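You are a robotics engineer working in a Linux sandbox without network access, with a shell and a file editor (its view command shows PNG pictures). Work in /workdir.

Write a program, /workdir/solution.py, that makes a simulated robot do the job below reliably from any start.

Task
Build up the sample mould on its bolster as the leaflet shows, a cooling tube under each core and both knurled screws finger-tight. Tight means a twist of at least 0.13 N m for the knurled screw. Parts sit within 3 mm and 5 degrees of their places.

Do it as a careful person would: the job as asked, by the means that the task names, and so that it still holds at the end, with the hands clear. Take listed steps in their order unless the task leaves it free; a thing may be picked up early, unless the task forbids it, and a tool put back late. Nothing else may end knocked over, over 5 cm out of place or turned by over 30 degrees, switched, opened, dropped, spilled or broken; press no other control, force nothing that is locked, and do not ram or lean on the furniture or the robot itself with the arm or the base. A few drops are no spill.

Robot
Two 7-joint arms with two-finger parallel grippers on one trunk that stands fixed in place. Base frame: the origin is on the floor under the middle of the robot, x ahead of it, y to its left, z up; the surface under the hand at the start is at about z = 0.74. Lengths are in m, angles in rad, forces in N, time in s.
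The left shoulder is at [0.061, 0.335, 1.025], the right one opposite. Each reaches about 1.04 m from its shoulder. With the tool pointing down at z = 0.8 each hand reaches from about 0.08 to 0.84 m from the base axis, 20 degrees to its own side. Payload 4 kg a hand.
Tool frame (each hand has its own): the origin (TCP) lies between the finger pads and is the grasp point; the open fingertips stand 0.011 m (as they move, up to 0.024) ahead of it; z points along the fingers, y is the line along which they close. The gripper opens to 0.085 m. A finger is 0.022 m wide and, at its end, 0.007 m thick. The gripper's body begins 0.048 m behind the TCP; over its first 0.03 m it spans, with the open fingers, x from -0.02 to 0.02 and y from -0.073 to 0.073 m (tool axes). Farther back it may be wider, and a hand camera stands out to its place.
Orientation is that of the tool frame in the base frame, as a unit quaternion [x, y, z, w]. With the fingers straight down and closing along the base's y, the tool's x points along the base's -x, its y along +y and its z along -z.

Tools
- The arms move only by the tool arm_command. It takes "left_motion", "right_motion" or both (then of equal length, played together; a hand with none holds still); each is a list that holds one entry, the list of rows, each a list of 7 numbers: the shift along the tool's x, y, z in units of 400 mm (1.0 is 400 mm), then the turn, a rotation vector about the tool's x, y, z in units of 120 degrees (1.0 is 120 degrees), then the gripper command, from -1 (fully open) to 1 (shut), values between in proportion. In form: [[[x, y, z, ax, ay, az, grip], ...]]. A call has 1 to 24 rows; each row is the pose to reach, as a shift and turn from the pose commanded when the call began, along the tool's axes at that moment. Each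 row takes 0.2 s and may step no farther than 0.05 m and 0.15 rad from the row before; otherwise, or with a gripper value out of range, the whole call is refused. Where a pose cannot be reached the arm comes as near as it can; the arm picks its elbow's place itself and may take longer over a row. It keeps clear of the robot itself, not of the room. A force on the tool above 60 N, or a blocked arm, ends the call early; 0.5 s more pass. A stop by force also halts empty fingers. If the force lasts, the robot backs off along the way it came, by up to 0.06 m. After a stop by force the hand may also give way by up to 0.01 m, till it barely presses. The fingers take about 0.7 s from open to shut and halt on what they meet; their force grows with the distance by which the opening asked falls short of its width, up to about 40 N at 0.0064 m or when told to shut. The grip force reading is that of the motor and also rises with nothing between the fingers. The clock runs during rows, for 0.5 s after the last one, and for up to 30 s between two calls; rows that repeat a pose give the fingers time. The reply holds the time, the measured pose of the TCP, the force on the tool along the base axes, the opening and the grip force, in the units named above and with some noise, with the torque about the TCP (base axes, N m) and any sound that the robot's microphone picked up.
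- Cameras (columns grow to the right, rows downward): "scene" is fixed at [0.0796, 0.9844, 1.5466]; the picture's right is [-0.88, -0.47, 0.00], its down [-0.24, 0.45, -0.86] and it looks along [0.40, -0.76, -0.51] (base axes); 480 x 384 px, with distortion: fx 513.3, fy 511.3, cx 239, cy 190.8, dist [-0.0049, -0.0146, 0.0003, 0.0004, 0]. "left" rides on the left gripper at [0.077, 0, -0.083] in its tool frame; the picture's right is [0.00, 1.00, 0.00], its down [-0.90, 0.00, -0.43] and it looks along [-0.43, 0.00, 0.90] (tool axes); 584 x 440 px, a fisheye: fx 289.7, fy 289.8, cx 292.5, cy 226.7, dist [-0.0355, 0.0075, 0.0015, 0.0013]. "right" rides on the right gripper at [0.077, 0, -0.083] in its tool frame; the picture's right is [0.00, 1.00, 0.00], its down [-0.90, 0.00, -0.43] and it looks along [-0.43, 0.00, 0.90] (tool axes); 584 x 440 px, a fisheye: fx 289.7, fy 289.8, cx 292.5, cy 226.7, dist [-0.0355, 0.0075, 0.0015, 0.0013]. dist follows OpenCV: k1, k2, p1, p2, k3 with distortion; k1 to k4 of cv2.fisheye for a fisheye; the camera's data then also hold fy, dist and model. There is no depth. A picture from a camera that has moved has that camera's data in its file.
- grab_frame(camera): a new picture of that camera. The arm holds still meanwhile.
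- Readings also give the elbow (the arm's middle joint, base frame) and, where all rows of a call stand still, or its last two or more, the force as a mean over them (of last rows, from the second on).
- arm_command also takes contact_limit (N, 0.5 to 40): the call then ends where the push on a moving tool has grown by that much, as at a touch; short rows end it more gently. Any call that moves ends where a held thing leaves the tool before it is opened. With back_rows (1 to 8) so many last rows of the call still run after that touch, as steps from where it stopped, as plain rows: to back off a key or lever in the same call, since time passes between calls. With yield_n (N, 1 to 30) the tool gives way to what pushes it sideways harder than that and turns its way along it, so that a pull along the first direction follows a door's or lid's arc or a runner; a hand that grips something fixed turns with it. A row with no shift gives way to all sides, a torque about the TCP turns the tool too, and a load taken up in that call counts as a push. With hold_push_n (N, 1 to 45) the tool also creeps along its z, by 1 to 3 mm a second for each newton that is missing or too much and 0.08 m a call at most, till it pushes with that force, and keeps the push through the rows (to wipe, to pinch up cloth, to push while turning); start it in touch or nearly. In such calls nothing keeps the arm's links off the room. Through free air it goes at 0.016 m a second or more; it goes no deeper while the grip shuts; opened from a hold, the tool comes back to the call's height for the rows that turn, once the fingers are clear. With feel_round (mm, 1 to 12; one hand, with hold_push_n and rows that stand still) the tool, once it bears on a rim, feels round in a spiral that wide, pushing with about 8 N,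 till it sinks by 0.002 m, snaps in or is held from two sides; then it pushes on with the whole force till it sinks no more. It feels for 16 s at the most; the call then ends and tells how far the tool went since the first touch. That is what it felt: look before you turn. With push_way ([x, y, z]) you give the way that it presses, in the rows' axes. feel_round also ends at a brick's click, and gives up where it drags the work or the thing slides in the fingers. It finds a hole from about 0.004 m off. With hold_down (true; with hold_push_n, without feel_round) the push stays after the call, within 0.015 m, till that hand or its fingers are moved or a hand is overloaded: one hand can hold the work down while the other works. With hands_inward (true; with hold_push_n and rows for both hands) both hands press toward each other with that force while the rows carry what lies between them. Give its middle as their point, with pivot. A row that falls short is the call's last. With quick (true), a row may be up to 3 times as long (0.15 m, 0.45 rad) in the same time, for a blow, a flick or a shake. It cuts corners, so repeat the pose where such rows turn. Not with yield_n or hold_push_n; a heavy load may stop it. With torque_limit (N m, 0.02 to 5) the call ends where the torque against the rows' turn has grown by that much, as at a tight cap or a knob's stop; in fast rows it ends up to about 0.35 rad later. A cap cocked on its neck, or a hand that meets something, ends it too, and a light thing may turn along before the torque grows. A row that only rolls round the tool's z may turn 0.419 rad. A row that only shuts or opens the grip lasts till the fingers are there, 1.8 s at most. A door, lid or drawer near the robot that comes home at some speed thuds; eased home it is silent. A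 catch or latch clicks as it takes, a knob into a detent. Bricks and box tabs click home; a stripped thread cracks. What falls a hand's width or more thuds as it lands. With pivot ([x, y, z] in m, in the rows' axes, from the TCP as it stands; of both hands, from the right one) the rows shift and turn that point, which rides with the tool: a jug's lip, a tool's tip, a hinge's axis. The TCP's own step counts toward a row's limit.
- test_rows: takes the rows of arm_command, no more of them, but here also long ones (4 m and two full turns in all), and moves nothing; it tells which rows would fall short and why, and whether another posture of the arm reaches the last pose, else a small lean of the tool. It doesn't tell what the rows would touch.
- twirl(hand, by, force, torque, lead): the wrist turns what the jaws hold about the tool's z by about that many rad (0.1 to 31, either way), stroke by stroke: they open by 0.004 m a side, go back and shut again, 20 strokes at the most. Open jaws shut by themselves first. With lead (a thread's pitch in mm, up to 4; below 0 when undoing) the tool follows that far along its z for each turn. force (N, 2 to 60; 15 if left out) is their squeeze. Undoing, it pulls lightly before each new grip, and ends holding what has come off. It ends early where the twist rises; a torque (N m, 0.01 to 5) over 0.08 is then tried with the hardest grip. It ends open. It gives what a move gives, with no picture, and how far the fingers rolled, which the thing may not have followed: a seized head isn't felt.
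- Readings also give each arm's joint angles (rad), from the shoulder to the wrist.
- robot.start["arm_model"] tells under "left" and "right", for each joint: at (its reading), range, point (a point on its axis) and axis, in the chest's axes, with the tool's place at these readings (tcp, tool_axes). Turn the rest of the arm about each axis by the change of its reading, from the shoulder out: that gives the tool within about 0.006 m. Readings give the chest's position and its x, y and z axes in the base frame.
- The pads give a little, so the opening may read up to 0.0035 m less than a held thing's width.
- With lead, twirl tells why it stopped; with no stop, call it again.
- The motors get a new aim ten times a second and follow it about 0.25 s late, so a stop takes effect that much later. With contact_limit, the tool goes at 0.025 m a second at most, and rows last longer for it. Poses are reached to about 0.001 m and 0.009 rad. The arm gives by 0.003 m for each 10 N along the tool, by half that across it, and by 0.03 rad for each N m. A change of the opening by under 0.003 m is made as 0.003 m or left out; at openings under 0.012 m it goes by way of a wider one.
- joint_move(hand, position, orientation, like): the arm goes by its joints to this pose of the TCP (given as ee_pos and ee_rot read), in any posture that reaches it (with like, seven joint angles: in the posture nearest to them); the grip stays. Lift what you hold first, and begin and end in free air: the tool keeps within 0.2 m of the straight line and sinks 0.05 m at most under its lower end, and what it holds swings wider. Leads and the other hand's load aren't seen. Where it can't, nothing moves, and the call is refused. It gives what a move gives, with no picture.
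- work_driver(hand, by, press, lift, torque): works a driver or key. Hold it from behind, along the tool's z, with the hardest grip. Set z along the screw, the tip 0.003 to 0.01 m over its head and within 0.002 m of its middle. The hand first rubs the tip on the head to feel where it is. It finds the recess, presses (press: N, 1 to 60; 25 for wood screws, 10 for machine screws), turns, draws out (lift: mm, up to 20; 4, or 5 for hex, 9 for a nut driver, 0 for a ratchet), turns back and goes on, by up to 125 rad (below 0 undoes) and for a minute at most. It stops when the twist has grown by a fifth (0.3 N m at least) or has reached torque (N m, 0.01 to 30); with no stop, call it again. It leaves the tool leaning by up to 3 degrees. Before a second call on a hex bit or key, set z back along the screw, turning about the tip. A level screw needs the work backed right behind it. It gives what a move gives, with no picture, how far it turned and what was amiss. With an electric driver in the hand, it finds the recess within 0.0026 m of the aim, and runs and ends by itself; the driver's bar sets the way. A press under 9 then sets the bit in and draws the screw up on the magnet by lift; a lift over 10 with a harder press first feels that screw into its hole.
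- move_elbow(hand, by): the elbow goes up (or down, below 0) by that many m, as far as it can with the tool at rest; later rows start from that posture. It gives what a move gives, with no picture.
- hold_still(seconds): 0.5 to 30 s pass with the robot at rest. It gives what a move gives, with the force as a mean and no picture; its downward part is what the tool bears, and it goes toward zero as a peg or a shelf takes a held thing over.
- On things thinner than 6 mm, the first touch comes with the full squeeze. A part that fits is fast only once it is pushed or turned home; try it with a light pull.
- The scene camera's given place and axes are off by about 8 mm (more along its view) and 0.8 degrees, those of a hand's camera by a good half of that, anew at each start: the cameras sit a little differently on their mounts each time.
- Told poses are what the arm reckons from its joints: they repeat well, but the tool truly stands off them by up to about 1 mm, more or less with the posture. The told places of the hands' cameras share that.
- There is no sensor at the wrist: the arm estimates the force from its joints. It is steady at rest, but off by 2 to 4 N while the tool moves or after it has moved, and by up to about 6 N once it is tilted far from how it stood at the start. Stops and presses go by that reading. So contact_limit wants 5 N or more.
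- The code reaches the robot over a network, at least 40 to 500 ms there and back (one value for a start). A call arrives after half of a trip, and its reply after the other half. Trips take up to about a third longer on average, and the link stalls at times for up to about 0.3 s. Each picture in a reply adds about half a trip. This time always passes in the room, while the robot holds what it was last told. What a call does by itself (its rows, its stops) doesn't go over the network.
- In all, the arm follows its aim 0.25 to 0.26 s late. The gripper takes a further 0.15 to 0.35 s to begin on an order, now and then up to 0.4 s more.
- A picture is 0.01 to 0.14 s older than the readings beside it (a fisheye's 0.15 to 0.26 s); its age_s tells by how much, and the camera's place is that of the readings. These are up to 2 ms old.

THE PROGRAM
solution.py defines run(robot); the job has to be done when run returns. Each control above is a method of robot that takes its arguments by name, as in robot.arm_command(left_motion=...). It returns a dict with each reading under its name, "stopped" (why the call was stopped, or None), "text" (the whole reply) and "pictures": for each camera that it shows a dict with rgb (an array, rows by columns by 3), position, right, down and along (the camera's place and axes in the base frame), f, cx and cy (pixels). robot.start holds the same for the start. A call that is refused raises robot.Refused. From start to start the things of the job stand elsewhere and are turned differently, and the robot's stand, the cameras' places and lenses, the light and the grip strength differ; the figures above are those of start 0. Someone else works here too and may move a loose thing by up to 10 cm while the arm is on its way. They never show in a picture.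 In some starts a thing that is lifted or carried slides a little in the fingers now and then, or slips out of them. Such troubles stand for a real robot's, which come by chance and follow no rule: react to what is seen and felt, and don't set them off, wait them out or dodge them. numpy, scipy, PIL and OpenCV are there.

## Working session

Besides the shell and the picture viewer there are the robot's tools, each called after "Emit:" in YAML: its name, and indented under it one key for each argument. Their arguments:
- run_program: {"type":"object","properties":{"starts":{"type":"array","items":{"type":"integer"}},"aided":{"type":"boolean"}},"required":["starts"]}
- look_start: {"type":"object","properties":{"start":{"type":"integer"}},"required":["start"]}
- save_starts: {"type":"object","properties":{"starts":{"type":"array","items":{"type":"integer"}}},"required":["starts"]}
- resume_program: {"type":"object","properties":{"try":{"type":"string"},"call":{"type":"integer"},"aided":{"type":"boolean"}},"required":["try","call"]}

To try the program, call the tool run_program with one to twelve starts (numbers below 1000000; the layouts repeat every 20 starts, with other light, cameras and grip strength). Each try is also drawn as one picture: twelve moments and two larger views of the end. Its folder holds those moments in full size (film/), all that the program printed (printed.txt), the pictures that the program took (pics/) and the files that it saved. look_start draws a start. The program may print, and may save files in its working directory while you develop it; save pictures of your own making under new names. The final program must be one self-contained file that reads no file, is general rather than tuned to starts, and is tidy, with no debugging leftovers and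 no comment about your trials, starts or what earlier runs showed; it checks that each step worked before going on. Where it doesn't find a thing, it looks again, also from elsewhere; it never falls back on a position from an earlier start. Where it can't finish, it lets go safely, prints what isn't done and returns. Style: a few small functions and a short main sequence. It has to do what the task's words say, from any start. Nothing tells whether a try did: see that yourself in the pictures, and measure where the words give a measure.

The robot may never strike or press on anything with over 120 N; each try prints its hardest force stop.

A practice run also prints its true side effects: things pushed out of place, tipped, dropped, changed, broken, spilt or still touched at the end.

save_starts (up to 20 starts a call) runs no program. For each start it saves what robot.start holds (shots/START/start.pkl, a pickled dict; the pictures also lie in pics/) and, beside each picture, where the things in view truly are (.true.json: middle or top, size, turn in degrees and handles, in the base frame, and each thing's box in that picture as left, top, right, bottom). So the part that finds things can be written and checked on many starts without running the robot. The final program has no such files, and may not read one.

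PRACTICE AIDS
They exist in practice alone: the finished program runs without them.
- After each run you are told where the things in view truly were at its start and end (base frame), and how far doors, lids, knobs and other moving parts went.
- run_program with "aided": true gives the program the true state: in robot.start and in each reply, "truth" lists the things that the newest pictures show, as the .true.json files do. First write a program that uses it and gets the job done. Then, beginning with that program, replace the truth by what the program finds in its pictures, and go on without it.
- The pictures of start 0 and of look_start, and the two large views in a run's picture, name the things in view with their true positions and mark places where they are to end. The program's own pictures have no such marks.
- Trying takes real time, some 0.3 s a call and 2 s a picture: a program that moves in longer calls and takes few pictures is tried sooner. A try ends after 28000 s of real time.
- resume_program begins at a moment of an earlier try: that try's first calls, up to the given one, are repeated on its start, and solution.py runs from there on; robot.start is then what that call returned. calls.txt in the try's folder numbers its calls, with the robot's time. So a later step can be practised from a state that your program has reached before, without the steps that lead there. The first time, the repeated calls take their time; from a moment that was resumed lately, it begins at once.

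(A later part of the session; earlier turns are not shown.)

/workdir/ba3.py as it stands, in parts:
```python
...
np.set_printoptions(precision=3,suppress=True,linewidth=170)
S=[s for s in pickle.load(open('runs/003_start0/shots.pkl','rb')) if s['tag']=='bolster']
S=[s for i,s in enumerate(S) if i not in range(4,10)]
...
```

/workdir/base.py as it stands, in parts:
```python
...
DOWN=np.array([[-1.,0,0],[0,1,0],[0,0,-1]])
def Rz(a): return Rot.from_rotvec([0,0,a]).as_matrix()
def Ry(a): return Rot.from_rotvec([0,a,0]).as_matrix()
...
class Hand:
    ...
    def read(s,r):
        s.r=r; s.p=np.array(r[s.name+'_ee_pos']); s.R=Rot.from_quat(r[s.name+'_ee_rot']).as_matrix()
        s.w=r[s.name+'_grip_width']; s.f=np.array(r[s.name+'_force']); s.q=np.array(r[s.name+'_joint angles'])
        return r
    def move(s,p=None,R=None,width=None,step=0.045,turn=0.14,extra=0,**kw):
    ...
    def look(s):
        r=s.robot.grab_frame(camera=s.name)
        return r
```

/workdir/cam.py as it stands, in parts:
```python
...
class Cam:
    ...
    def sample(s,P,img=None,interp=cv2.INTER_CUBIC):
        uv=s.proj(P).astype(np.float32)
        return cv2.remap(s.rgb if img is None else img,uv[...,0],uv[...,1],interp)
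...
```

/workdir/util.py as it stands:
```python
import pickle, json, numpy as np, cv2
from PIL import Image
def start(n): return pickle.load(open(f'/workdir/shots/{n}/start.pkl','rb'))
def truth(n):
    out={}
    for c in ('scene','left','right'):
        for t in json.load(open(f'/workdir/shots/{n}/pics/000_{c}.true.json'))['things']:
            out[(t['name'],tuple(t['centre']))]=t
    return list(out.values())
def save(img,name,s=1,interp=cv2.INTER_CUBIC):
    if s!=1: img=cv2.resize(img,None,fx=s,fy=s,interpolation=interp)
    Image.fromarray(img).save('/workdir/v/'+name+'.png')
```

```bash
cd /workdir; python3 ba3.py 1e5 >/dev/null; cat > prof.py <<'E'
from util import *; from cam import *
S={s['tag']:s for s in pickle.load(open('runs/003_start0/shots.pkl','rb')) if s['tag']!='bolster'}
b,fix=pickle.load(open('ba0.pkl','rb'))
def cam(t): return Cam(S[t]['pic'],fix[int(S[t]['hand']=='right')])
def side(c,P,res=.000125,w=.022,h=.095):
    d=np.array(P)-c.p[:2]; d/=np.linalg.norm(d); u=np.array([d[1],-d[0],0])
    a=np.arange(-w,w,res); z=np.arange(h,-.008,-res)
    Q=np.array([*P,.74])+a[None,:,None]*u+z[:,None,None]*np.array([0,0,1])
    im=c.sample(Q).copy()
    im=(255*(im/255.)**.75).astype(np.uint8)
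    for k in range(0,int(h*1e3),5):
        y=int((h-k*1e-3)/res); cv2.line(im,(0,y),(25 if k%10 else 50,y),(255,0,0),1)
        if k%10==0: cv2.putText(im,str(k),(0,y-2),0,.4,(255,255,0))
        for x in range(-20,21,5): cv2.circle(im,(int((w+x*1e-3)/res),y),1,(255,0,255),-1)
    return im
if __name__=='__main__':
    ims=[side(cam('tube'),[.571,.192]),side(cam('core'),[.712,.326]),side(cam('puller'),[.441,-.318]),side(cam('thick'),[.437,-.378]),side(cam('thin'),[.7335,-.2855])]
    save(np.hstack(ims),'a')
E
python3 prof.py
```

```text
(no output)
```

View /workdir/v/a.png

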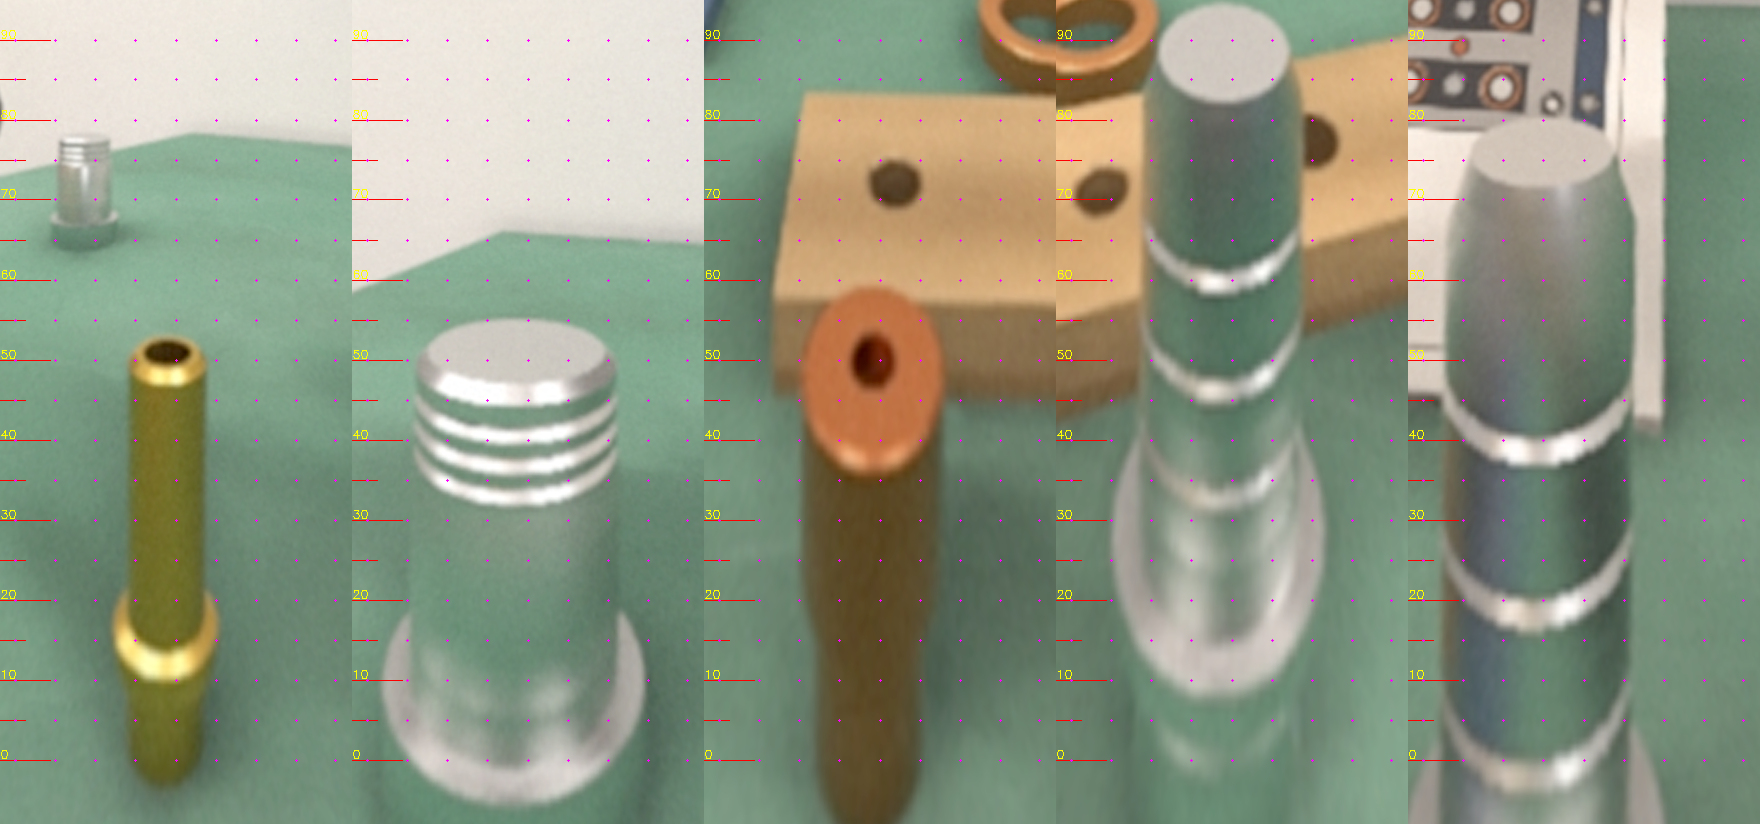

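```bash
cd /workdir; cat >> base.py <<'E'
SH={'left':np.array([.061,.335]),'right':np.array([.061,-.335])}
def az(h,p): d=np.array(p[:2])-SH[h.name]; return np.arctan2(d[1],d[0])
def yaw_of(R): return np.arctan2(-R[0,1],R[1,1])
def play(h,poses,extra=0,**kw):
    while poses:
        part,poses=poses[:20],poses[20:]
        rows=[[*(h.R.T@(p-h.p)/.4),*(Rot.from_matrix(h.R.T@R).as_rotvec()/np.radians(120)),h.grip] for p,R in part]
        r=h.read(h.robot.arm_command(**{h.name+'_motion':[[list(map(float,x)) for x in rows+rows[-1:]*extra]]},**kw))
        if r['stopped']: print('STOP',r['stopped']); break
    return r
def tilt_of(R):
    t=Rz(-yaw_of(R))@R@DOWN.T; return -Rot.from_matrix(t).as_rotvec()[1]
def travel(h,p,yaw,tilt=0,z=0.93):
    p=np.array(p,float); y0=yaw_of(h.R); t0=tilt_of(h.R)
    y0=az(h,h.p)+(y0-az(h,h.p))%(2*np.pi); y1=az(h,p)+(yaw-az(h,p))%(2*np.pi)
    W=[np.r_[h.p,y0,t0],np.r_[h.p[:2],max(z,h.p[2]),y0,t0],np.r_[p[:2],max(z,p[2]),y1,tilt],np.r_[p,y1,tilt]]
    poses=[]
    for a,b in zip(W,W[1:]):
        n=int(np.ceil(max(np.linalg.norm((b-a)[:3])/.045,np.linalg.norm((b-a)[3:])/.135)-1e-3))
        for k in range(1,n+1):
            w=a+(b-a)*k/n; poses.append((w[:3],Rz(w[3])@Ry(-w[4])@DOWN))
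    if poses: play(h,poses)
    return h.move(p,Rz(yaw)@Ry(-tilt)@DOWN)
shots=[]
def snap(h,tag):
    h.read(h.robot.hold_still(seconds=0.5)); r=h.look()
    shots.append(dict(tag=tag,hand=h.name,pic=r['pictures'][h.name],p=h.p,R=h.R,q=h.q,w=h.w,truth=r.get('truth')))
    pickle.dump(shots,open('shots.pkl','wb'))
def rep(h,tag): print(tag,(h.p*1e3).round(1),'f',h.f,'w',h.w,h.r[h.name+'_gripper_force'],h.r['stopped'],h.q.round(1))
E
cat > e3.py <<'E'
BP=np.array([.6197,-.1184]); BY=-0.0085
def hole(x,y): return BP+Rz(BY)[:2,:2]@[x,y]
def run(robot):
    L=Hand(robot,'left'); R=Hand(robot,'right'); D=np.radians
    for h in (L,R): h.move(R=Rz(.6)@DOWN)
    print(robot.test_rows(left_motion=[[[0,0,0,0,0,0,-1],[-1,0,0,0,0,0,-1],[-2,0,0,0,0,0,-1],[0,0,0,0,0,1,-1]]]))
    def park(h):
        s=1 if h is L else -1
        travel(h,[.42,.42*s,1.0],D(90))
    def job(h,tag,P,zg,yaw,w0,T,yaw2,zhigh,zlow,side=False,off=(0,0),wrel=None):
        h.grip=1-2*w0/.085
        travel(h,[*P,zg+.06],yaw); snap(h,tag+'_pre')
        h.move([*P,zg],contact_limit=10); rep(h,tag+' down')
        h.move(width=0); rep(h,tag+' shut'); snap(h,tag+'_shut'); w=h.w
        if side:
            o=R if h is L else L; s=1 if h is L else -1
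            travel(h,[.55,.12*s,.97],D(90) if h is L else D(90)); rep(h,'up'); snap(h,tag+'_up')
            travel(o,[.55,.05*s,.93],D(90)*s,1.1,z=.93); rep(o,'viewer'); snap(o,tag+'_side'); shots[-1]['other']=(h.p,h.R,h.w)
            o.move([.55,-.1*s,.97]); park(o)
        T=np.array(T)+off
        travel(h,[*T,zhigh],yaw2); rep(h,tag+' over'); snap(h,tag+'_over')
        h.move([*T,zlow],contact_limit=12,step=.004); rep(h,tag+' in')
        h.read(robot.hold_still(seconds=.5)); rep(h,'still'); snap(h,tag+'_in')
        h.move(width=w+.012); h.move(h.p+[0,0,.05]); snap(h,tag+'_done')
    park(R)
    job(L,'tube',[.571,.192],.794,D(60),.04,hole(.0355,.045),D(90),.85,.815,side=True)
    job(L,'tube',[.524,.056],.794,D(90),.04,hole(.0355,-.045),D(90),.85,.815,off=(.001,0))
    job(L,'tube',[.494,-.004],.794,D(130),.04,hole(-.0355,.045),D(90),.85,.815,off=(0,.0015))
    job(L,'tube',[.657,.037],.794,D(90),.04,hole(-.0355,-.045),D(90),.85,.815)
    park(L)
    job(R,'puller',[.441,-.318],.794,D(90),.045,hole(0,0),D(90),.856,.815,side=True)
    park(R)
    job(L,'core',[.712,.326],.791,D(90),.055,hole(.0355,.045),D(90),.885,.825,side=True)
    job(L,'core',[.651,.156],.791,D(30),.055,hole(.0355,-.045),D(90),.885,.825,off=(.001,0))
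    job(L,'core',[.58,.124],.791,D(90),.055,hole(-.0355,.045),D(90),.885,.825,off=(0,.001))
    job(L,'core',[.481,-.128],.791,D(0),.055,hole(-.0355,-.045),D(90),.885,.825)
    print([ (t['name'],t['centre'],t['tilt']) for t in shots[-1]['truth']])
E
cat base.py e3.py > solution.py
```

```text
(no output)
```

Emit:
run_program:
  starts: [0]
  aided: true

```text
start 0: the program ran to its end; ended at 393 s after 230 calls; force stops 0; side effects: none; picture: runs/004_start0/film.png
truly, at the start (base frame, m): brass cooling tube middle [0.571, 0.192, 0.765], turned 74.0 degrees; mould core middle [0.651, 0.156, 0.766], turned 110.0 degrees; bronze stripper ring middle [0.654, -0.462, 0.746], turned 179.0 degrees; brass cooling tube middle [0.524, 0.056, 0.765], turned 148.0 degrees; mould core middle [0.481, -0.128, 0.766], turned 72.0 degrees; bronze stripper ring middle [0.485, -0.226, 0.746], turned -172.0 degrees; brass cooling tube middle [0.657, 0.037, 0.765], turned -143.0 degrees; mould core middle [0.712, 0.326, 0.766], turned -85.0 degrees; bronze stripper ring middle [0.557, -0.369, 0.746], turned 2.0 degrees; brass cooling tube middle [0.494, -0.004, 0.765], turned 128.0 degrees; mould core middle [0.58, 0.124, 0.766], turned -144.0 degrees; bronze stripper ring middle [0.729, -0.23, 0.746], turned 88.0 degrees; keeper bar middle [0.727, 0.102, 0.746], turned -97.0 degrees; keeper bar middle [0.669, -0.348, 0.746], turned -6.0 degrees; copper sprue puller middle [0.441, -0.318, 0.764], turned -69.0 degrees; thick guide pillar middle [0.437, -0.378, 0.784], turned -44.0 degrees
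truly, at the end (base frame, m): brass cooling tube middle [0.656, -0.074, 0.793], turned 104.0 degrees; mould core middle [0.71, -0.178, 0.755], turned -162.0 degrees; bronze stripper ring middle [0.654, -0.462, 0.746], turned 179.0 degrees; brass cooling tube middle [0.623, -0.166, 0.798], turned 172.0 degrees; mould core middle [0.593, -0.141, 0.805], turned 164.0 degrees; bronze stripper ring middle [0.485, -0.226, 0.746], turned -172.0 degrees; brass cooling tube middle [0.587, -0.177, 0.795], turned -128.0 degrees; mould core middle [0.736, 0.327, 0.755], turned -81.0 degrees; bronze stripper ring middle [0.557, -0.369, 0.746], turned 2.0 degrees; brass cooling tube middle [0.584, -0.074, 0.793], turned 88.0 degrees; mould core middle [0.67, 0.092, 0.755], turned -106.0 degrees; bronze stripper ring middle [0.729, -0.23, 0.746], turned 88.0 degrees; keeper bar middle [0.727, 0.102, 0.746], turned -97.0 degrees; keeper bar middle [0.669, -0.348, 0.746], turned -6.0 degrees; copper sprue puller middle [0.62, -0.12, 0.792], turned -69.0 degrees; thick guide pillar middle [0.437, -0.378, 0.784], turned -44.0 degrees
55 39.6 None [ 0.6  1.3  0.7  0.  -0.7  1.8  1.3]
core in [ 647.7 -102.1  879.9] f [-0.9  0.4  0.8] w 0.0255 39.3 None [ 0.7  1.3  1.1  0.  -1.1  1.8  1.3]
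still [ 647.7 -102.1  880. ] f [-1.   0.4  0.6] w 0.0255 40.0 None [ 0.7  1.3  1.1  0.  -1.1  1.8  1.3]
core down [579.9 124.5 791.1] f [-0.7  0.1  2.3] w 0.0547 0.1 None [ 0.9  1.1  1.1  1.4 -1.   1.3  1.9]
core shut [580.  124.4 791.8] f [-0.7  0.1  2.4] w 0.0255 39.0 None [ 0.9  1.1  1.1  1.4 -1.   1.3  1.9]
STOP stopped in row 4 (left hand): the held thing left the tool; the commanded pose is now the measured one
core over [584.3 -72.7 885.7] f [-1.5 -0.4  0.8] w 0.0 31.0 None [ 1.   1.2  1.2  0.8 -1.   1.6  1.3]
core in [584.6 -72.9 842. ] f [-1.7 -0.1  3. ] w 0.0 31.0 stopped in row 15 (left hand): the force on the tool changed by as much as was asked; the commanded pose now lies on the row's line, as far along as the tool got [ 1.   1.2  1.1  0.9 -1.   1.5  1.3]
still [584.4 -72.2 841.9] f [-1.   0.6  1.8] w 0.0 31.1 None [ 1.   1.2  1.1  0.9 -1.   1.5  1.3]
core down [ 481.  -128.4  791.2] f [-1.6 -0.6  2.9] w 0.0547 0.1 None [ 1.2  1.1  0.9  1.1 -0.8  1.2  2.8]
core shut [ 481.1 -128.3  791.3] f [-1.4 -0.4  2.5] w 0.0251 39.2 None [ 1.2  1.1  0.9  1.1 -0.8  1.2  2.8]
core over [ 582.4 -162.1  884.8] f [-2.2  0.   1.1] w 0.0251 39.6 None [ 0.8  1.3  1.2  0.  -1.1  1.8  0.8]
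core in [ 584.7 -162.4  850.8] f [-1.5  1.2  1. ] w 0.0251 39.6 stopped in row 13 (left hand): the force on the tool changed by as much as was asked; the commanded pose now lies on the row's line, as far along as the tool got [ 0.9  1.4  1.6  0.2 -1.5  1.8  0.9]
still [ 584.1 -163.1  851.1] f [-1.  -0.5 -0.9] w 0.0251 40.6 None [ 0.9  1.4  1.6  0.2 -1.5  1.8  0.9]
[('brass cooling tube', [0.656, -0.074, 0.793], 0), ('mould core', [0.71, -0.178, 0.755], 95), ('bronze stripper ring', [0.654, -0.462, 0.746], 0), ('brass cooling tube', [0.623, -0.166, 0.798], 93), ('mould core', [0.593, -0.141, 0.805], 90), ('bronze stripper ring', [0.485, -0.226, 0.746], 0), ('brass cooling tube', [0.587, -0.177, 0.795], 65), ('mould core', [0.736, 0.327, 0.755], 95), ('bronze stripper ring', [0.557, -0.369, 0.746], 0), ('brass cooling tube', [0.584, -0.074, 0.793], 0), ('mould core', [0.67, 0.092, 0.755], 95), ('bronze stripper ring', [0.729, -0.23, 0.746], 0), ('keeper bar', [0.727, 0.102, 0.746], 0), ('keeper bar', [0.669, -0.348, 0.746], 0), ('copper sprue puller', [0.62, -0.12, 0.792], 0), ('thick guide pillar', [0.437, -0.378, 0.784], 0)]
```

```bash
cd /workdir; cat $(ls -d runs/* | tail -1)/printed.txt | cut -c1-900
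```

```text
{'stopped': None, 'text': 'left hand would fall short: row 2, 3, 4 (row 2: joint 4, 6 at its end (1 is at the shoulder); short by 0.083 m and 0.0 rad; another posture of the arm reaches the last pose)', 'left hand would fall short': 'row 2, 3, 4 (row 2: joint 4, 6 at its end (1 is at the shoulder); short by 0.083 m and 0.0 rad; another posture of the arm reaches the last pose)', 'truth': [{'name': 'brass cooling tube', 'centre': [0.571, 0.192, 0.765], 'size': [0.013, 0.013, 0.05], 'yaw': 74.0, 'tilt': 0, 'foot_top_z': [0.74, 0.79]}, {'name': 'mould core', 'centre': [0.651, 0.156, 0.766], 'size': [0.032, 0.032, 0.051], 'yaw': 110.0, 'tilt': 0, 'foot_top_z': [0.74, 0.791]}, {'name': 'bronze stripper ring', 'centre': [0.654, -0.462, 0.746], 'size': [0.04, 0.04, 0.012], 'yaw': 179.0, 'tilt': 0, 'foot_top_z': [0.74, 0.752]}, {'name': 'brass cooling tube', 'centre': [0.524, 0.056, 0.765], 'siz
tube down [570.6 191.2 794.2] f [-0.3  0.5  3.8] w 0.0403 0.0 None [ 0.1  0.8 -0.2  1.5  0.2  0.8  1.7]
tube shut [570.8 191.5 794.5] f [-2.   0.5  2. ] w 0.0099 39.8 None [ 0.1  0.8 -0.2  1.5  0.2  0.8  1.7]
up [550.3 119.6 968.8] f [-0.7 -0.2  1.5] w 0.0099 40.2 None [ 0.3  0.6 -0.1  1.3  0.1  1.3  1.1]
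viewer [549.   50.1 930.6] f [-1.3  0.8 -1.9] w 0.0851 0.0 None [ 0.3  0.8  0.1  1.7 -1.4  1.1 -0.8]
tube over [655.8 -73.8 849. ] f [-0.9  0.1  0.3] w 0.0099 40.0 None [ 0.6  1.3 -0.1  0.2  0.1  1.6  1. ]
tube in [656.2 -73.8 822.3] f [-2.6  1.2 12.3] w 0.0099 40.2 None [ 0.6  1.3 -0.1  0.3  0.1  1.5  1. ]
still [656.3 -73.9 822.3] f [-2.3  1.  11.8] w 0.0099 39.8 None [ 0.6  1.3 -0.1  0.3  0.1  1.5  1. ]
tube down [523.9  55.8 793.7] f [-0.7 -0.5  1.9] w 0.0403 0.1 None [ 0.5  0.8 -0.1  1.5  0.1  0.8  0.9]
tube shut [524.1  55.8 793.9] f [-0.9 -0.7  2. ] w 0.0099 40.0 None [ 0.5  0.8 -0.1  1.5  0.1  0.8  1. ]
tube over [ 618.7 -102.5  925. ] f [-0.6  1.5  1. ] w 0.0099 39.7 None [ 0.7  1.3 -0.1  0.   0.1  1.8  0.9]
tube in [ 628.6 -123.5  878.2] f [-0.6 -0.3  1.3] w 0.0099 39.9 None [ 0.7  1.3  0.4  0.  -0.4  1.7  0.9]
still [ 628.6 -123.2  877.9] f [-0.6  0.   1.1] w 0.0099 40.1 None [ 0.7  1.3  0.4  0.  -0.4  1.7  0.9]
tube down [494.1  -3.9 793.2] f [-0.7 -0.2  2.6] w 0.0403 0.0 None [ 0.9  0.9  0.5  1.5 -0.5  0.9  0.6]
tube shut [494.   -4.4 794. ] f [-0.6  0.   2.8] w 0.0099 39.8 None [ 0.9  0.9  0.5  1.5 -0.5  0.9  0.6]
tube over [584.1 -71.3 848.8] f [-0.2 -0.1  0.3] w 0.0099 39.7 None [ 0.8  1.   0.4  0.8 -0.4  1.3  1.1]
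tube in [584.3 -72.8 821.9] f [ 0.3 -1.9  2.7] w 0.0099 40.1 stopped in row 9 (left hand): the force on the tool changed by as much as was asked; the commanded pose now lies on the row's line, as far along as the tool got [ 0.8  1.1  0.4  0.9 -0.4  1.3  1.1]
still [584.3 -73.  821.9] f [ 1.1 -2.7  2.9] w 0.0099 39.6 None [ 0.8  1.1  0.4  0.9 -0.4  1.3  1.1]
tube down [656.5  36.7 793.9] f [-0.7 -0.2  2.5] w 0.0403 0.1 None [ 0.6  1.1  0.4  0.9 -0.4  1.2  1.3]
tube shut [656.7  36.8 794.3] f [-0.3 -0.2  2.8] w 0.0099 39.9 None [ 0.6  1.1  0.4  0.9 -0.4  1.2  1.3]
tube over [ 583.3 -163.3  850.6] f [-0.9 -0.9  1.2] w 0.0099 39.7 None [ 0.8  1.3  0.4  0.2 -0.4  1.6  0.9]
tube in [ 583.8 -163.5  834. ] f [-1.1  0.3  2.7] w 0.0099 40.0 stopped in row 8 (left hand): the force on the tool changed by as much as was asked; the commanded pose now lies on the row's line, as far along as the tool got [ 0.8  1.3  0.4  0.3 -0.4  1.6  0.9]
still [ 583.9 -162.9  834. ] f [-0.8  0.   2.5] w 0.0099 39.8 None [ 0.8  1.3  0.4  0.3 -0.4  1.6  0.9]
puller down [ 440.  -317.9  793.9] f [0.6 0.8 0.3] w 0.0452 0.0 None [ 0.3  0.6  0.3  2.1 -0.4  0.5 -1.2]
puller shut [ 440.2 -318.   793.9] f [0.6 0.8 0.5] w 0.0179 39.4 None [ 0.3  0.6  0.3  2.1 -0.4  0.5 -1.2]
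up [ 550.8 -120.6  969.9] f [ 0.1  0.1 -1.2] w 0.0179 39.9 None [ 0.6  0.6  0.4  1.3 -0.2  1.3 -1.8]
viewer [549.8 -50.6 930.5] f [-3.9  1.2  2.3] w 0.0217 0.1 None [ 0.4  0.8  0.3  1.7 -1.6  1.3 -0.7]
puller over [ 619.5 -118.4  855.4] f [ 0.1  1.3 -1.7] w 0.0179 39.8 None [ 0.5  0.9  0.4  1.2 -0.3  1.2 -1.7]
puller in [ 620.2 -119.7  822.1] f [ 0.3 -2.2  2.6] w 0.0179 39.7 stopped in row 11 (right hand): the force on the tool changed by as much as was asked; the commanded pose now lies on the row's line, as far along as the tool got [ 0.5  0.9  0.4  1.2 -0.3  1.1 -1.7]
still [ 620.2 -119.7  822.1] f [ 0.4 -2.   2.5] w 0.0179 39.6 None [ 0.5  0.9  0.4  1.2 -0.3  1.1 -1.7]
core down [711.8 325.8 789.7] f [-1.1 -0.3  2.2] w 0.0555 0.2 None [-0.   1.1 -0.   0.9  0.   1.1  1.6]
core shut [711.7 325.7 790.4] f [-0.7 -0.3  1.8] w 0.0258 39.3 None [-0.   1.1 -0.   1.   0.   1.1  1.6]
STOP stopped in row 6 (left hand): the held thing left the tool; the commanded pose is now the measured one
up [549.5 119.7 970.1] f [-0.8  0.6  1. ] w 0.0 31.8 None [ 0.3  0.6 -0.1  1.3  0.1  1.3  1.1]
viewer [550.8  49.5 928.9] f [1.8 1.4 1.9] w 0.0296 0.0 None [ 0.2  0.8 -0.   1.7 -1.4  1.1 -0.8]
core over [653.6 -73.1 884.5] f [-0.7  0.   2.5] w 0.0 32.2 None [ 0.6  1.3  0.1  0.  -0.1  1.8  1. ]
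core in [657.2 -75.1 841.9] f [-0.7  0.1  1.3] w 0.0 31.8 stopped in row 15 (left hand): the force on the tool changed by as much as was asked; the commanded pose now lies on the row's line, as far along as the tool got [ 0.7  1.3  0.8  0.2 -0.8  1.7  1.1]
still [656.7 -73.9 841.9] f [-0.3 -0.3  0.7] w 0.0 31.6 None [ 0.7  1.3  0.8  0.2 -0.8  1.7  1.1]
core down [651.  156.3 790.5] f [-1.5 -1.1  1.6] w 0.0547 0.1 None [ 0.5  1.   0.5  1.2 -0.5  1.1  2.6]
core shut [650.9 156.2 791.4] f [-1.3 -1.4  1.6] w 0.0255 39.3 None [ 0.5  1.   0.5  1.2 -0.5  1.1  2.6]
core over [651.2 -61.2 925.4] f [-0.2  1.1 -0.9] w 0.0255 39.6 None [ 0.6  1.3  0.7  0.  -0.7  1.8  1.3]
core in [ 647.7 -102.1  879.9] f [-0.9  0.4  0.8] w 0.0255 39.3 None [ 0.7  1.3  1.1  0.  -1.1  1.8  1.3]
still [ 647.7 -102.1  880. ] f [-1.   0.4  0.6] w 0.0255 40.0 None [ 0.7  1.3  1.1  0.  -1.1  1.8  1.3]
core down [579.9 124.5 791.1] f [-0.7  0.1  2.3] w 0.0547 0.1 None [ 0.9  1.1  1.1  1.4 -1.   1.3  1.9]
core shut [580.  124.4 791.8] f [-0.7  0.1  2.4] w 0.0255 39.0 None [ 0.9  1.1  1.1  1.4 -1.   1.3  1.9]
STOP stopped in row 4 (left hand): the held thing left the tool; the commanded pose is now the measured one
core over [584.3 -72.7 885.7] f [-1.5 -0.4  0.8] w 0.0 31.0 None [ 1.   1.2  1.2  0.8 -1.   1.6  1.3]
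core in [584.6 -72.9 842. ] f [-1.7 -0.1  3. ] w 0.0 31.0 stopped in row 15 (left hand): the force on the tool changed by as much as was asked; the commanded pose now lies on the row's line, as far along as the tool got [ 1.   1.2  1.1  0.9 -1.   1.5  1.3]
still [584.4 -72.2 841.9] f [-1.   0.6  1.8] w 0.0 31.1 None [ 1.   1.2  1.1  0.9 -1.   1.5  1.3]
core down [ 481.  -128.4  791.2] f [-1.6 -0.6  2.9] w 0.0547 0.1 None [ 1.2  1.1  0.9  1.1 -0.8  1.2  2.8]
core shut [ 481.1 -128.3  791.3] f [-1.4 -0.4  2.5] w 0.0251 39.2 None [ 1.2  1.1  0.9  1.1 -0.8  1.2  2.8]
core over [ 582.4 -162.1  884.8] f [-2.2  0.   1.1] w 0.0251 39.6 None [ 0.8  1.3  1.2  0.  -1.1  1.8  0.8]
core in [ 584.7 -162.4  850.8] f [-1.5  1.2  1. ] w 0.0251 39.6 stopped in row 13 (left hand): the force on the tool changed by as much as was asked; the commanded pose now lies on the row's line, as far along as the tool got [ 0.9  1.4  1.6  0.2 -1.5  1.8  0.9]
still [ 584.1 -163.1  851.1] f [-1.  -0.5 -0.9] w 0.0251 40.6 None [ 0.9  1.4  1.6  0.2 -1.5  1.8  0.9]
[('brass cooling tube', [0.656, -0.074, 0.793], 0), ('mould core', [0.71, -0.178, 0.755], 95), ('bronze stripper ring', [0.654, -0.462, 0.746], 0), ('brass cooling tube', [0.623, -0.166, 0.798], 93), ('mould core', [0.593, -0.141, 0.805], 90), ('bronze stripper ring', [0.485, -0.226, 0.746], 0), ('brass cooling tube', [0.587, -0.177, 0.795], 65), ('mould core', [0.736, 0.327, 0.755], 95), ('bronze stripper ring', [0.557, -0.369, 0.746], 0), ('brass cooling tube', [0.584, -0.074, 0.793], 0), ('mould core', [0.67, 0.092, 0.755], 95), ('bronze stripper ring', [0.729, -0.23, 0.746], 0), ('keeper bar', [0.727, 0.102, 0.746], 0), ('keeper bar', [0.669, -0.348, 0.746], 0), ('copper sprue puller', [0.62, -0.12, 0.792], 0), ('thick guide pillar', [0.437,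 -0.378, 0.784], 0)]
```

```bash
cd /workdir; cat >> util.py <<'E'
def sheet(ims,name,n=4,s=1):
    ims=[np.ascontiguousarray(i) for i in ims]; ims+=[ims[0]*0]*(-len(ims)%n)
    save(np.vstack([np.hstack(ims[i:i+n]) for i in range(0,len(ims),n)]),name,s)
def lab(im,t):
    im=np.ascontiguousarray(im).copy(); cv2.putText(im,str(t),(3,14),0,.5,(255,255,0),1,cv2.LINE_AA); return im
E
python3 -c "
from util import *
S=pickle.load(open('runs/004_start0/shots.pkl','rb')) 
print([(i,s['tag']) for i,s in enumerate(S)])
sheet([lab(S[i]['pic']['rgb'][::-1,::-1][20:340,142:442],(i,S[i]['tag'])) for i in (0,1,2,3,4,5,6,14,15,19,20,21,23,25,26,27,30,31,37,39,42,43,47,49)],'a',6)
"; cat runs/004_start0/calls.txt | sed -n 130,150p
```

```text
[(0, 'tube_pre'), (1, 'tube_shut'), (2, 'tube_up'), (3, 'tube_side'), (4, 'tube_over'), (5, 'tube_in'), (6, 'tube_done'), (7, 'tube_pre'), (8, 'tube_shut'), (9, 'tube_over'), (10, 'tube_in'), (11, 'tube_done'), (12, 'tube_pre'), (13, 'tube_shut'), (14, 'tube_over'), (15, 'tube_in'), (16, 'tube_done'), (17, 'tube_pre'), (18, 'tube_shut'), (19, 'tube_over'), (20, 'tube_in'), (21, 'tube_done'), (22, 'puller_pre'), (23, 'puller_shut'), (24, 'puller_up'), (25, 'puller_side'), (26, 'puller_over'), (27, 'puller_in'), (28, 'puller_done'), (29, 'core_pre'), (30, 'core_shut'), (31, 'core_up'), (32, 'core_side'), (33, 'core_over'), (34, 'core_in'), (35, 'core_done'), (36, 'core_pre'), (37, 'core_shut'), (38, 'core_over'), (39, 'core_in'), (40, 'core_done'), (41, 'core_pre'), (42, 'core_shut'), (43, 'core_over'), (44, 'core_in'), (45, 'core_done'), (46, 'core_pre'), (47, 'core_shut'), (48, 'core_over'), (49, 'core_in'), (50, 'core_done')]
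130 220.0 s grab_frame
131 221.7 s arm_command
132 223.1 s arm_command
133 224.4 s hold_still
134 224.9 s grab_frame
135 228.5 s arm_command
136 229.6 s arm_command
137 232.4 s arm_command
138 233.5 s arm_command
139 234.9 s hold_still
140 235.3 s grab_frame
141 238.8 s arm_command
142 241.1 s arm_command
143 242.5 s hold_still
144 242.9 s grab_frame
145 245.2 s arm_command
146 247.1 s arm_command
147 248.5 s hold_still
148 249.0 s grab_frame
149 252.5 s arm_command
150 253.6 s arm_command
```

View /workdir/v/a.png

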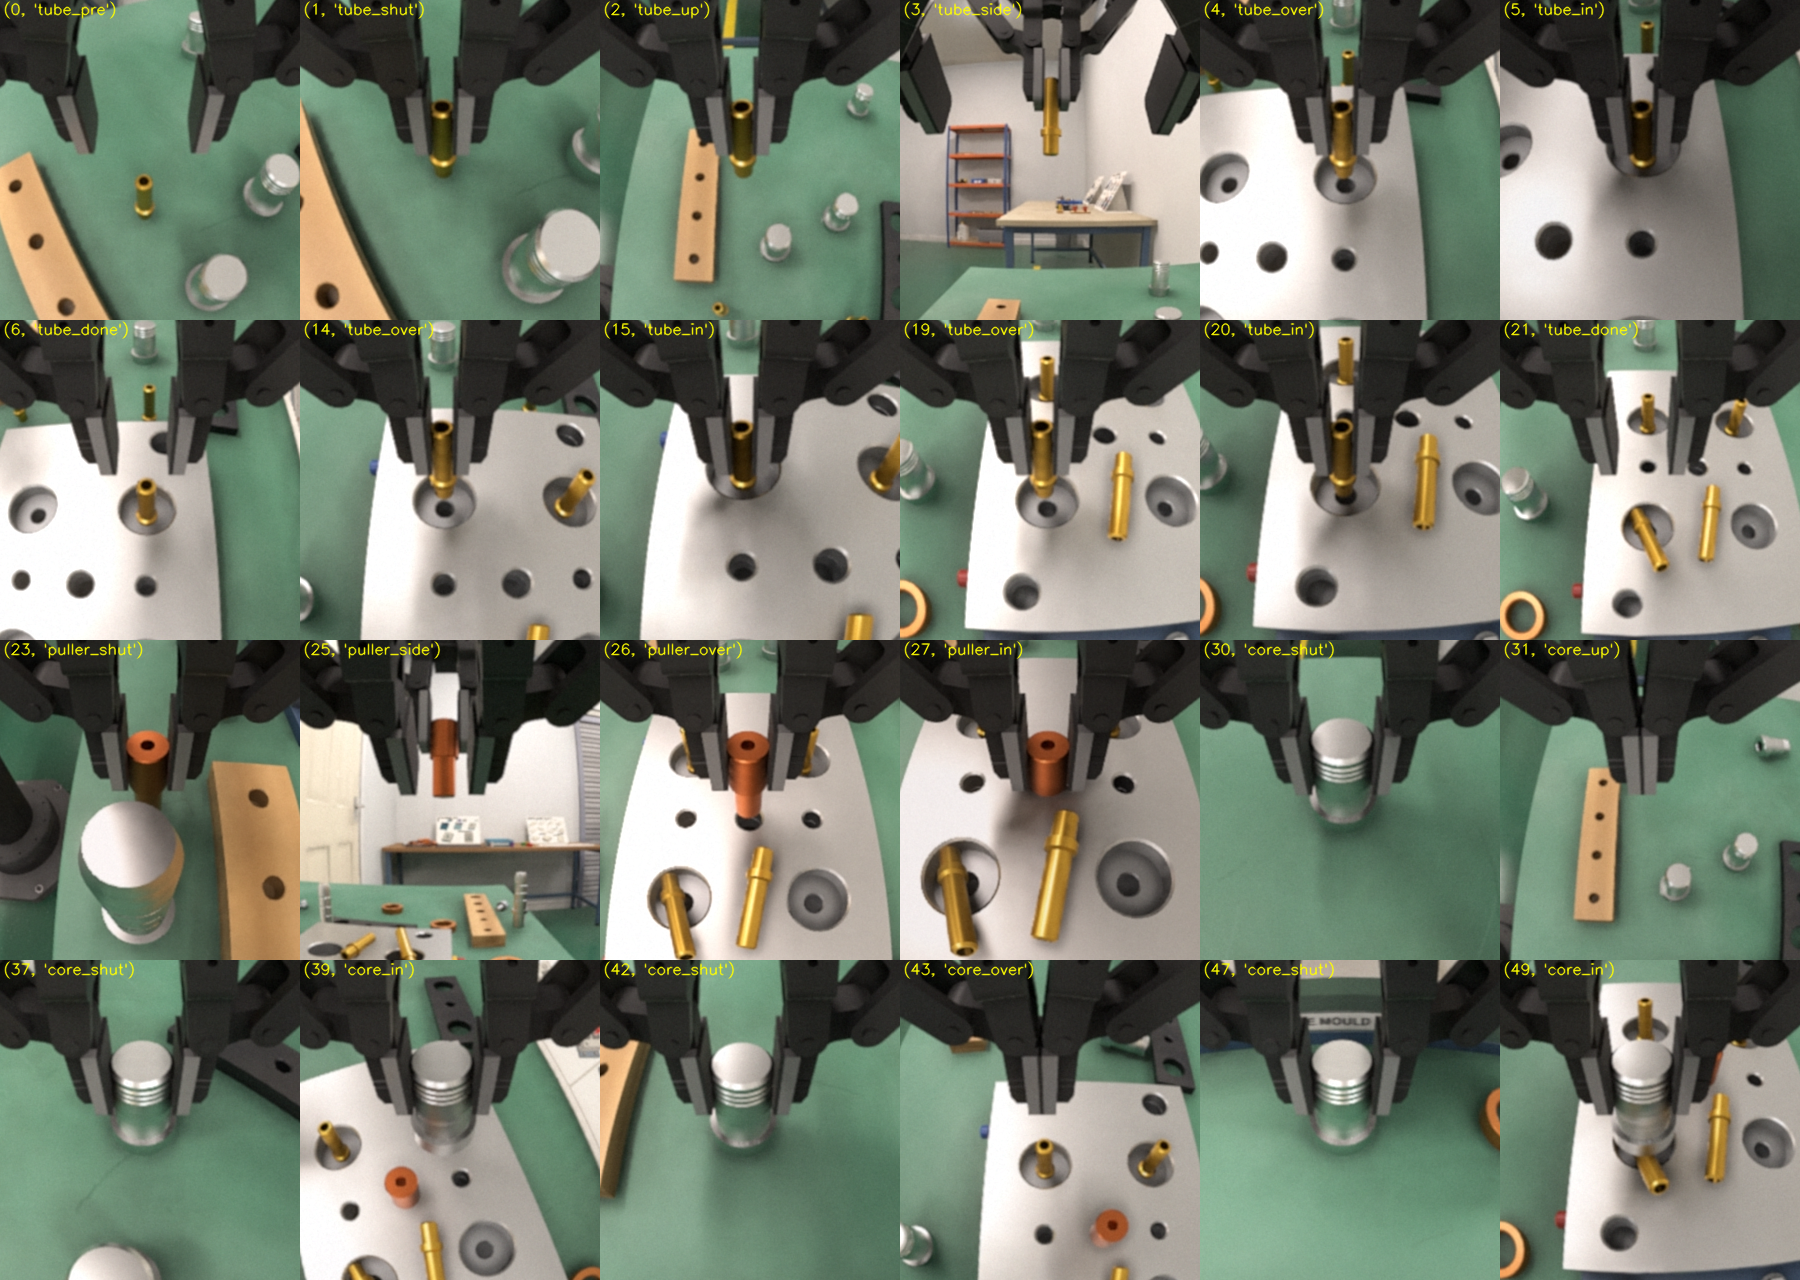

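```bash
cd /workdir; cat > e4.py <<'E'
def run(robot):
    L=Hand(robot,'left'); R=Hand(robot,'right'); D=np.radians
    for h in (L,R): h.move(R=Rz(.9)@DOWN)
    def park(h):
        s=1 if h is L else -1
        travel(h,[.3,.55*s,1.0],D(120))
    T0=robot.start['truth']
    def state(h,i):
        t=h.r['truth'][i]; return t['centre'],t['tilt'],((np.array(t['centre'])-h.p)@h.R*1e3).round(0)
    park(R); park(L)
    for h,sg in ((L,1),(R,-1)):
      n=0
      for i,t in enumerate(T0):
        t=h.r['truth'][i]; P=np.array(t['centre']); nm=t['name'].split()[-1]
        if nm=='bar' or t['tilt'] or (nm in('tube','core'))!=(h is L) or np.linalg.norm(P[:2]-SH[h.name])>.68: continue
        best=max(np.radians([60,90,120,150]),key=lambda y:min(np.linalg.norm(np.array(u['centre'][:2])-P[:2]-s*Rz(y)[:2,1]*.03) for j,u in enumerate(h.r['truth']) if j!=i for s in (1,-1)))
        zg={'ring':.766,'pillar':.826}.get(nm,.792)
        h.grip=1-2*(t['size'][0]+.012)/.085
        travel(h,[*P[:2],zg],best,z=.90); h.move(width=0,extra=1); a=state(h,i)
        Q=P[:2]+(np.array([.5,0])-P[:2])*.6
        travel(h,[*Q,.93],best+.5,z=.93); b=state(h,i); st=h.r['stopped']; w=h.w
        travel(h,[*P[:2],zg+.01],best,z=.93); c=state(h,i)
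        print(nm,'w',w,h.w,a[1:],b[1:],c,flush=True)
        if h.w>.003: h.move([*P[:2],zg],contact_limit=6)
        h.move(width=t['size'][0]+.012)
      park(h)
E
cat base.py e4.py > solution.py
```

```text
(no output)
```

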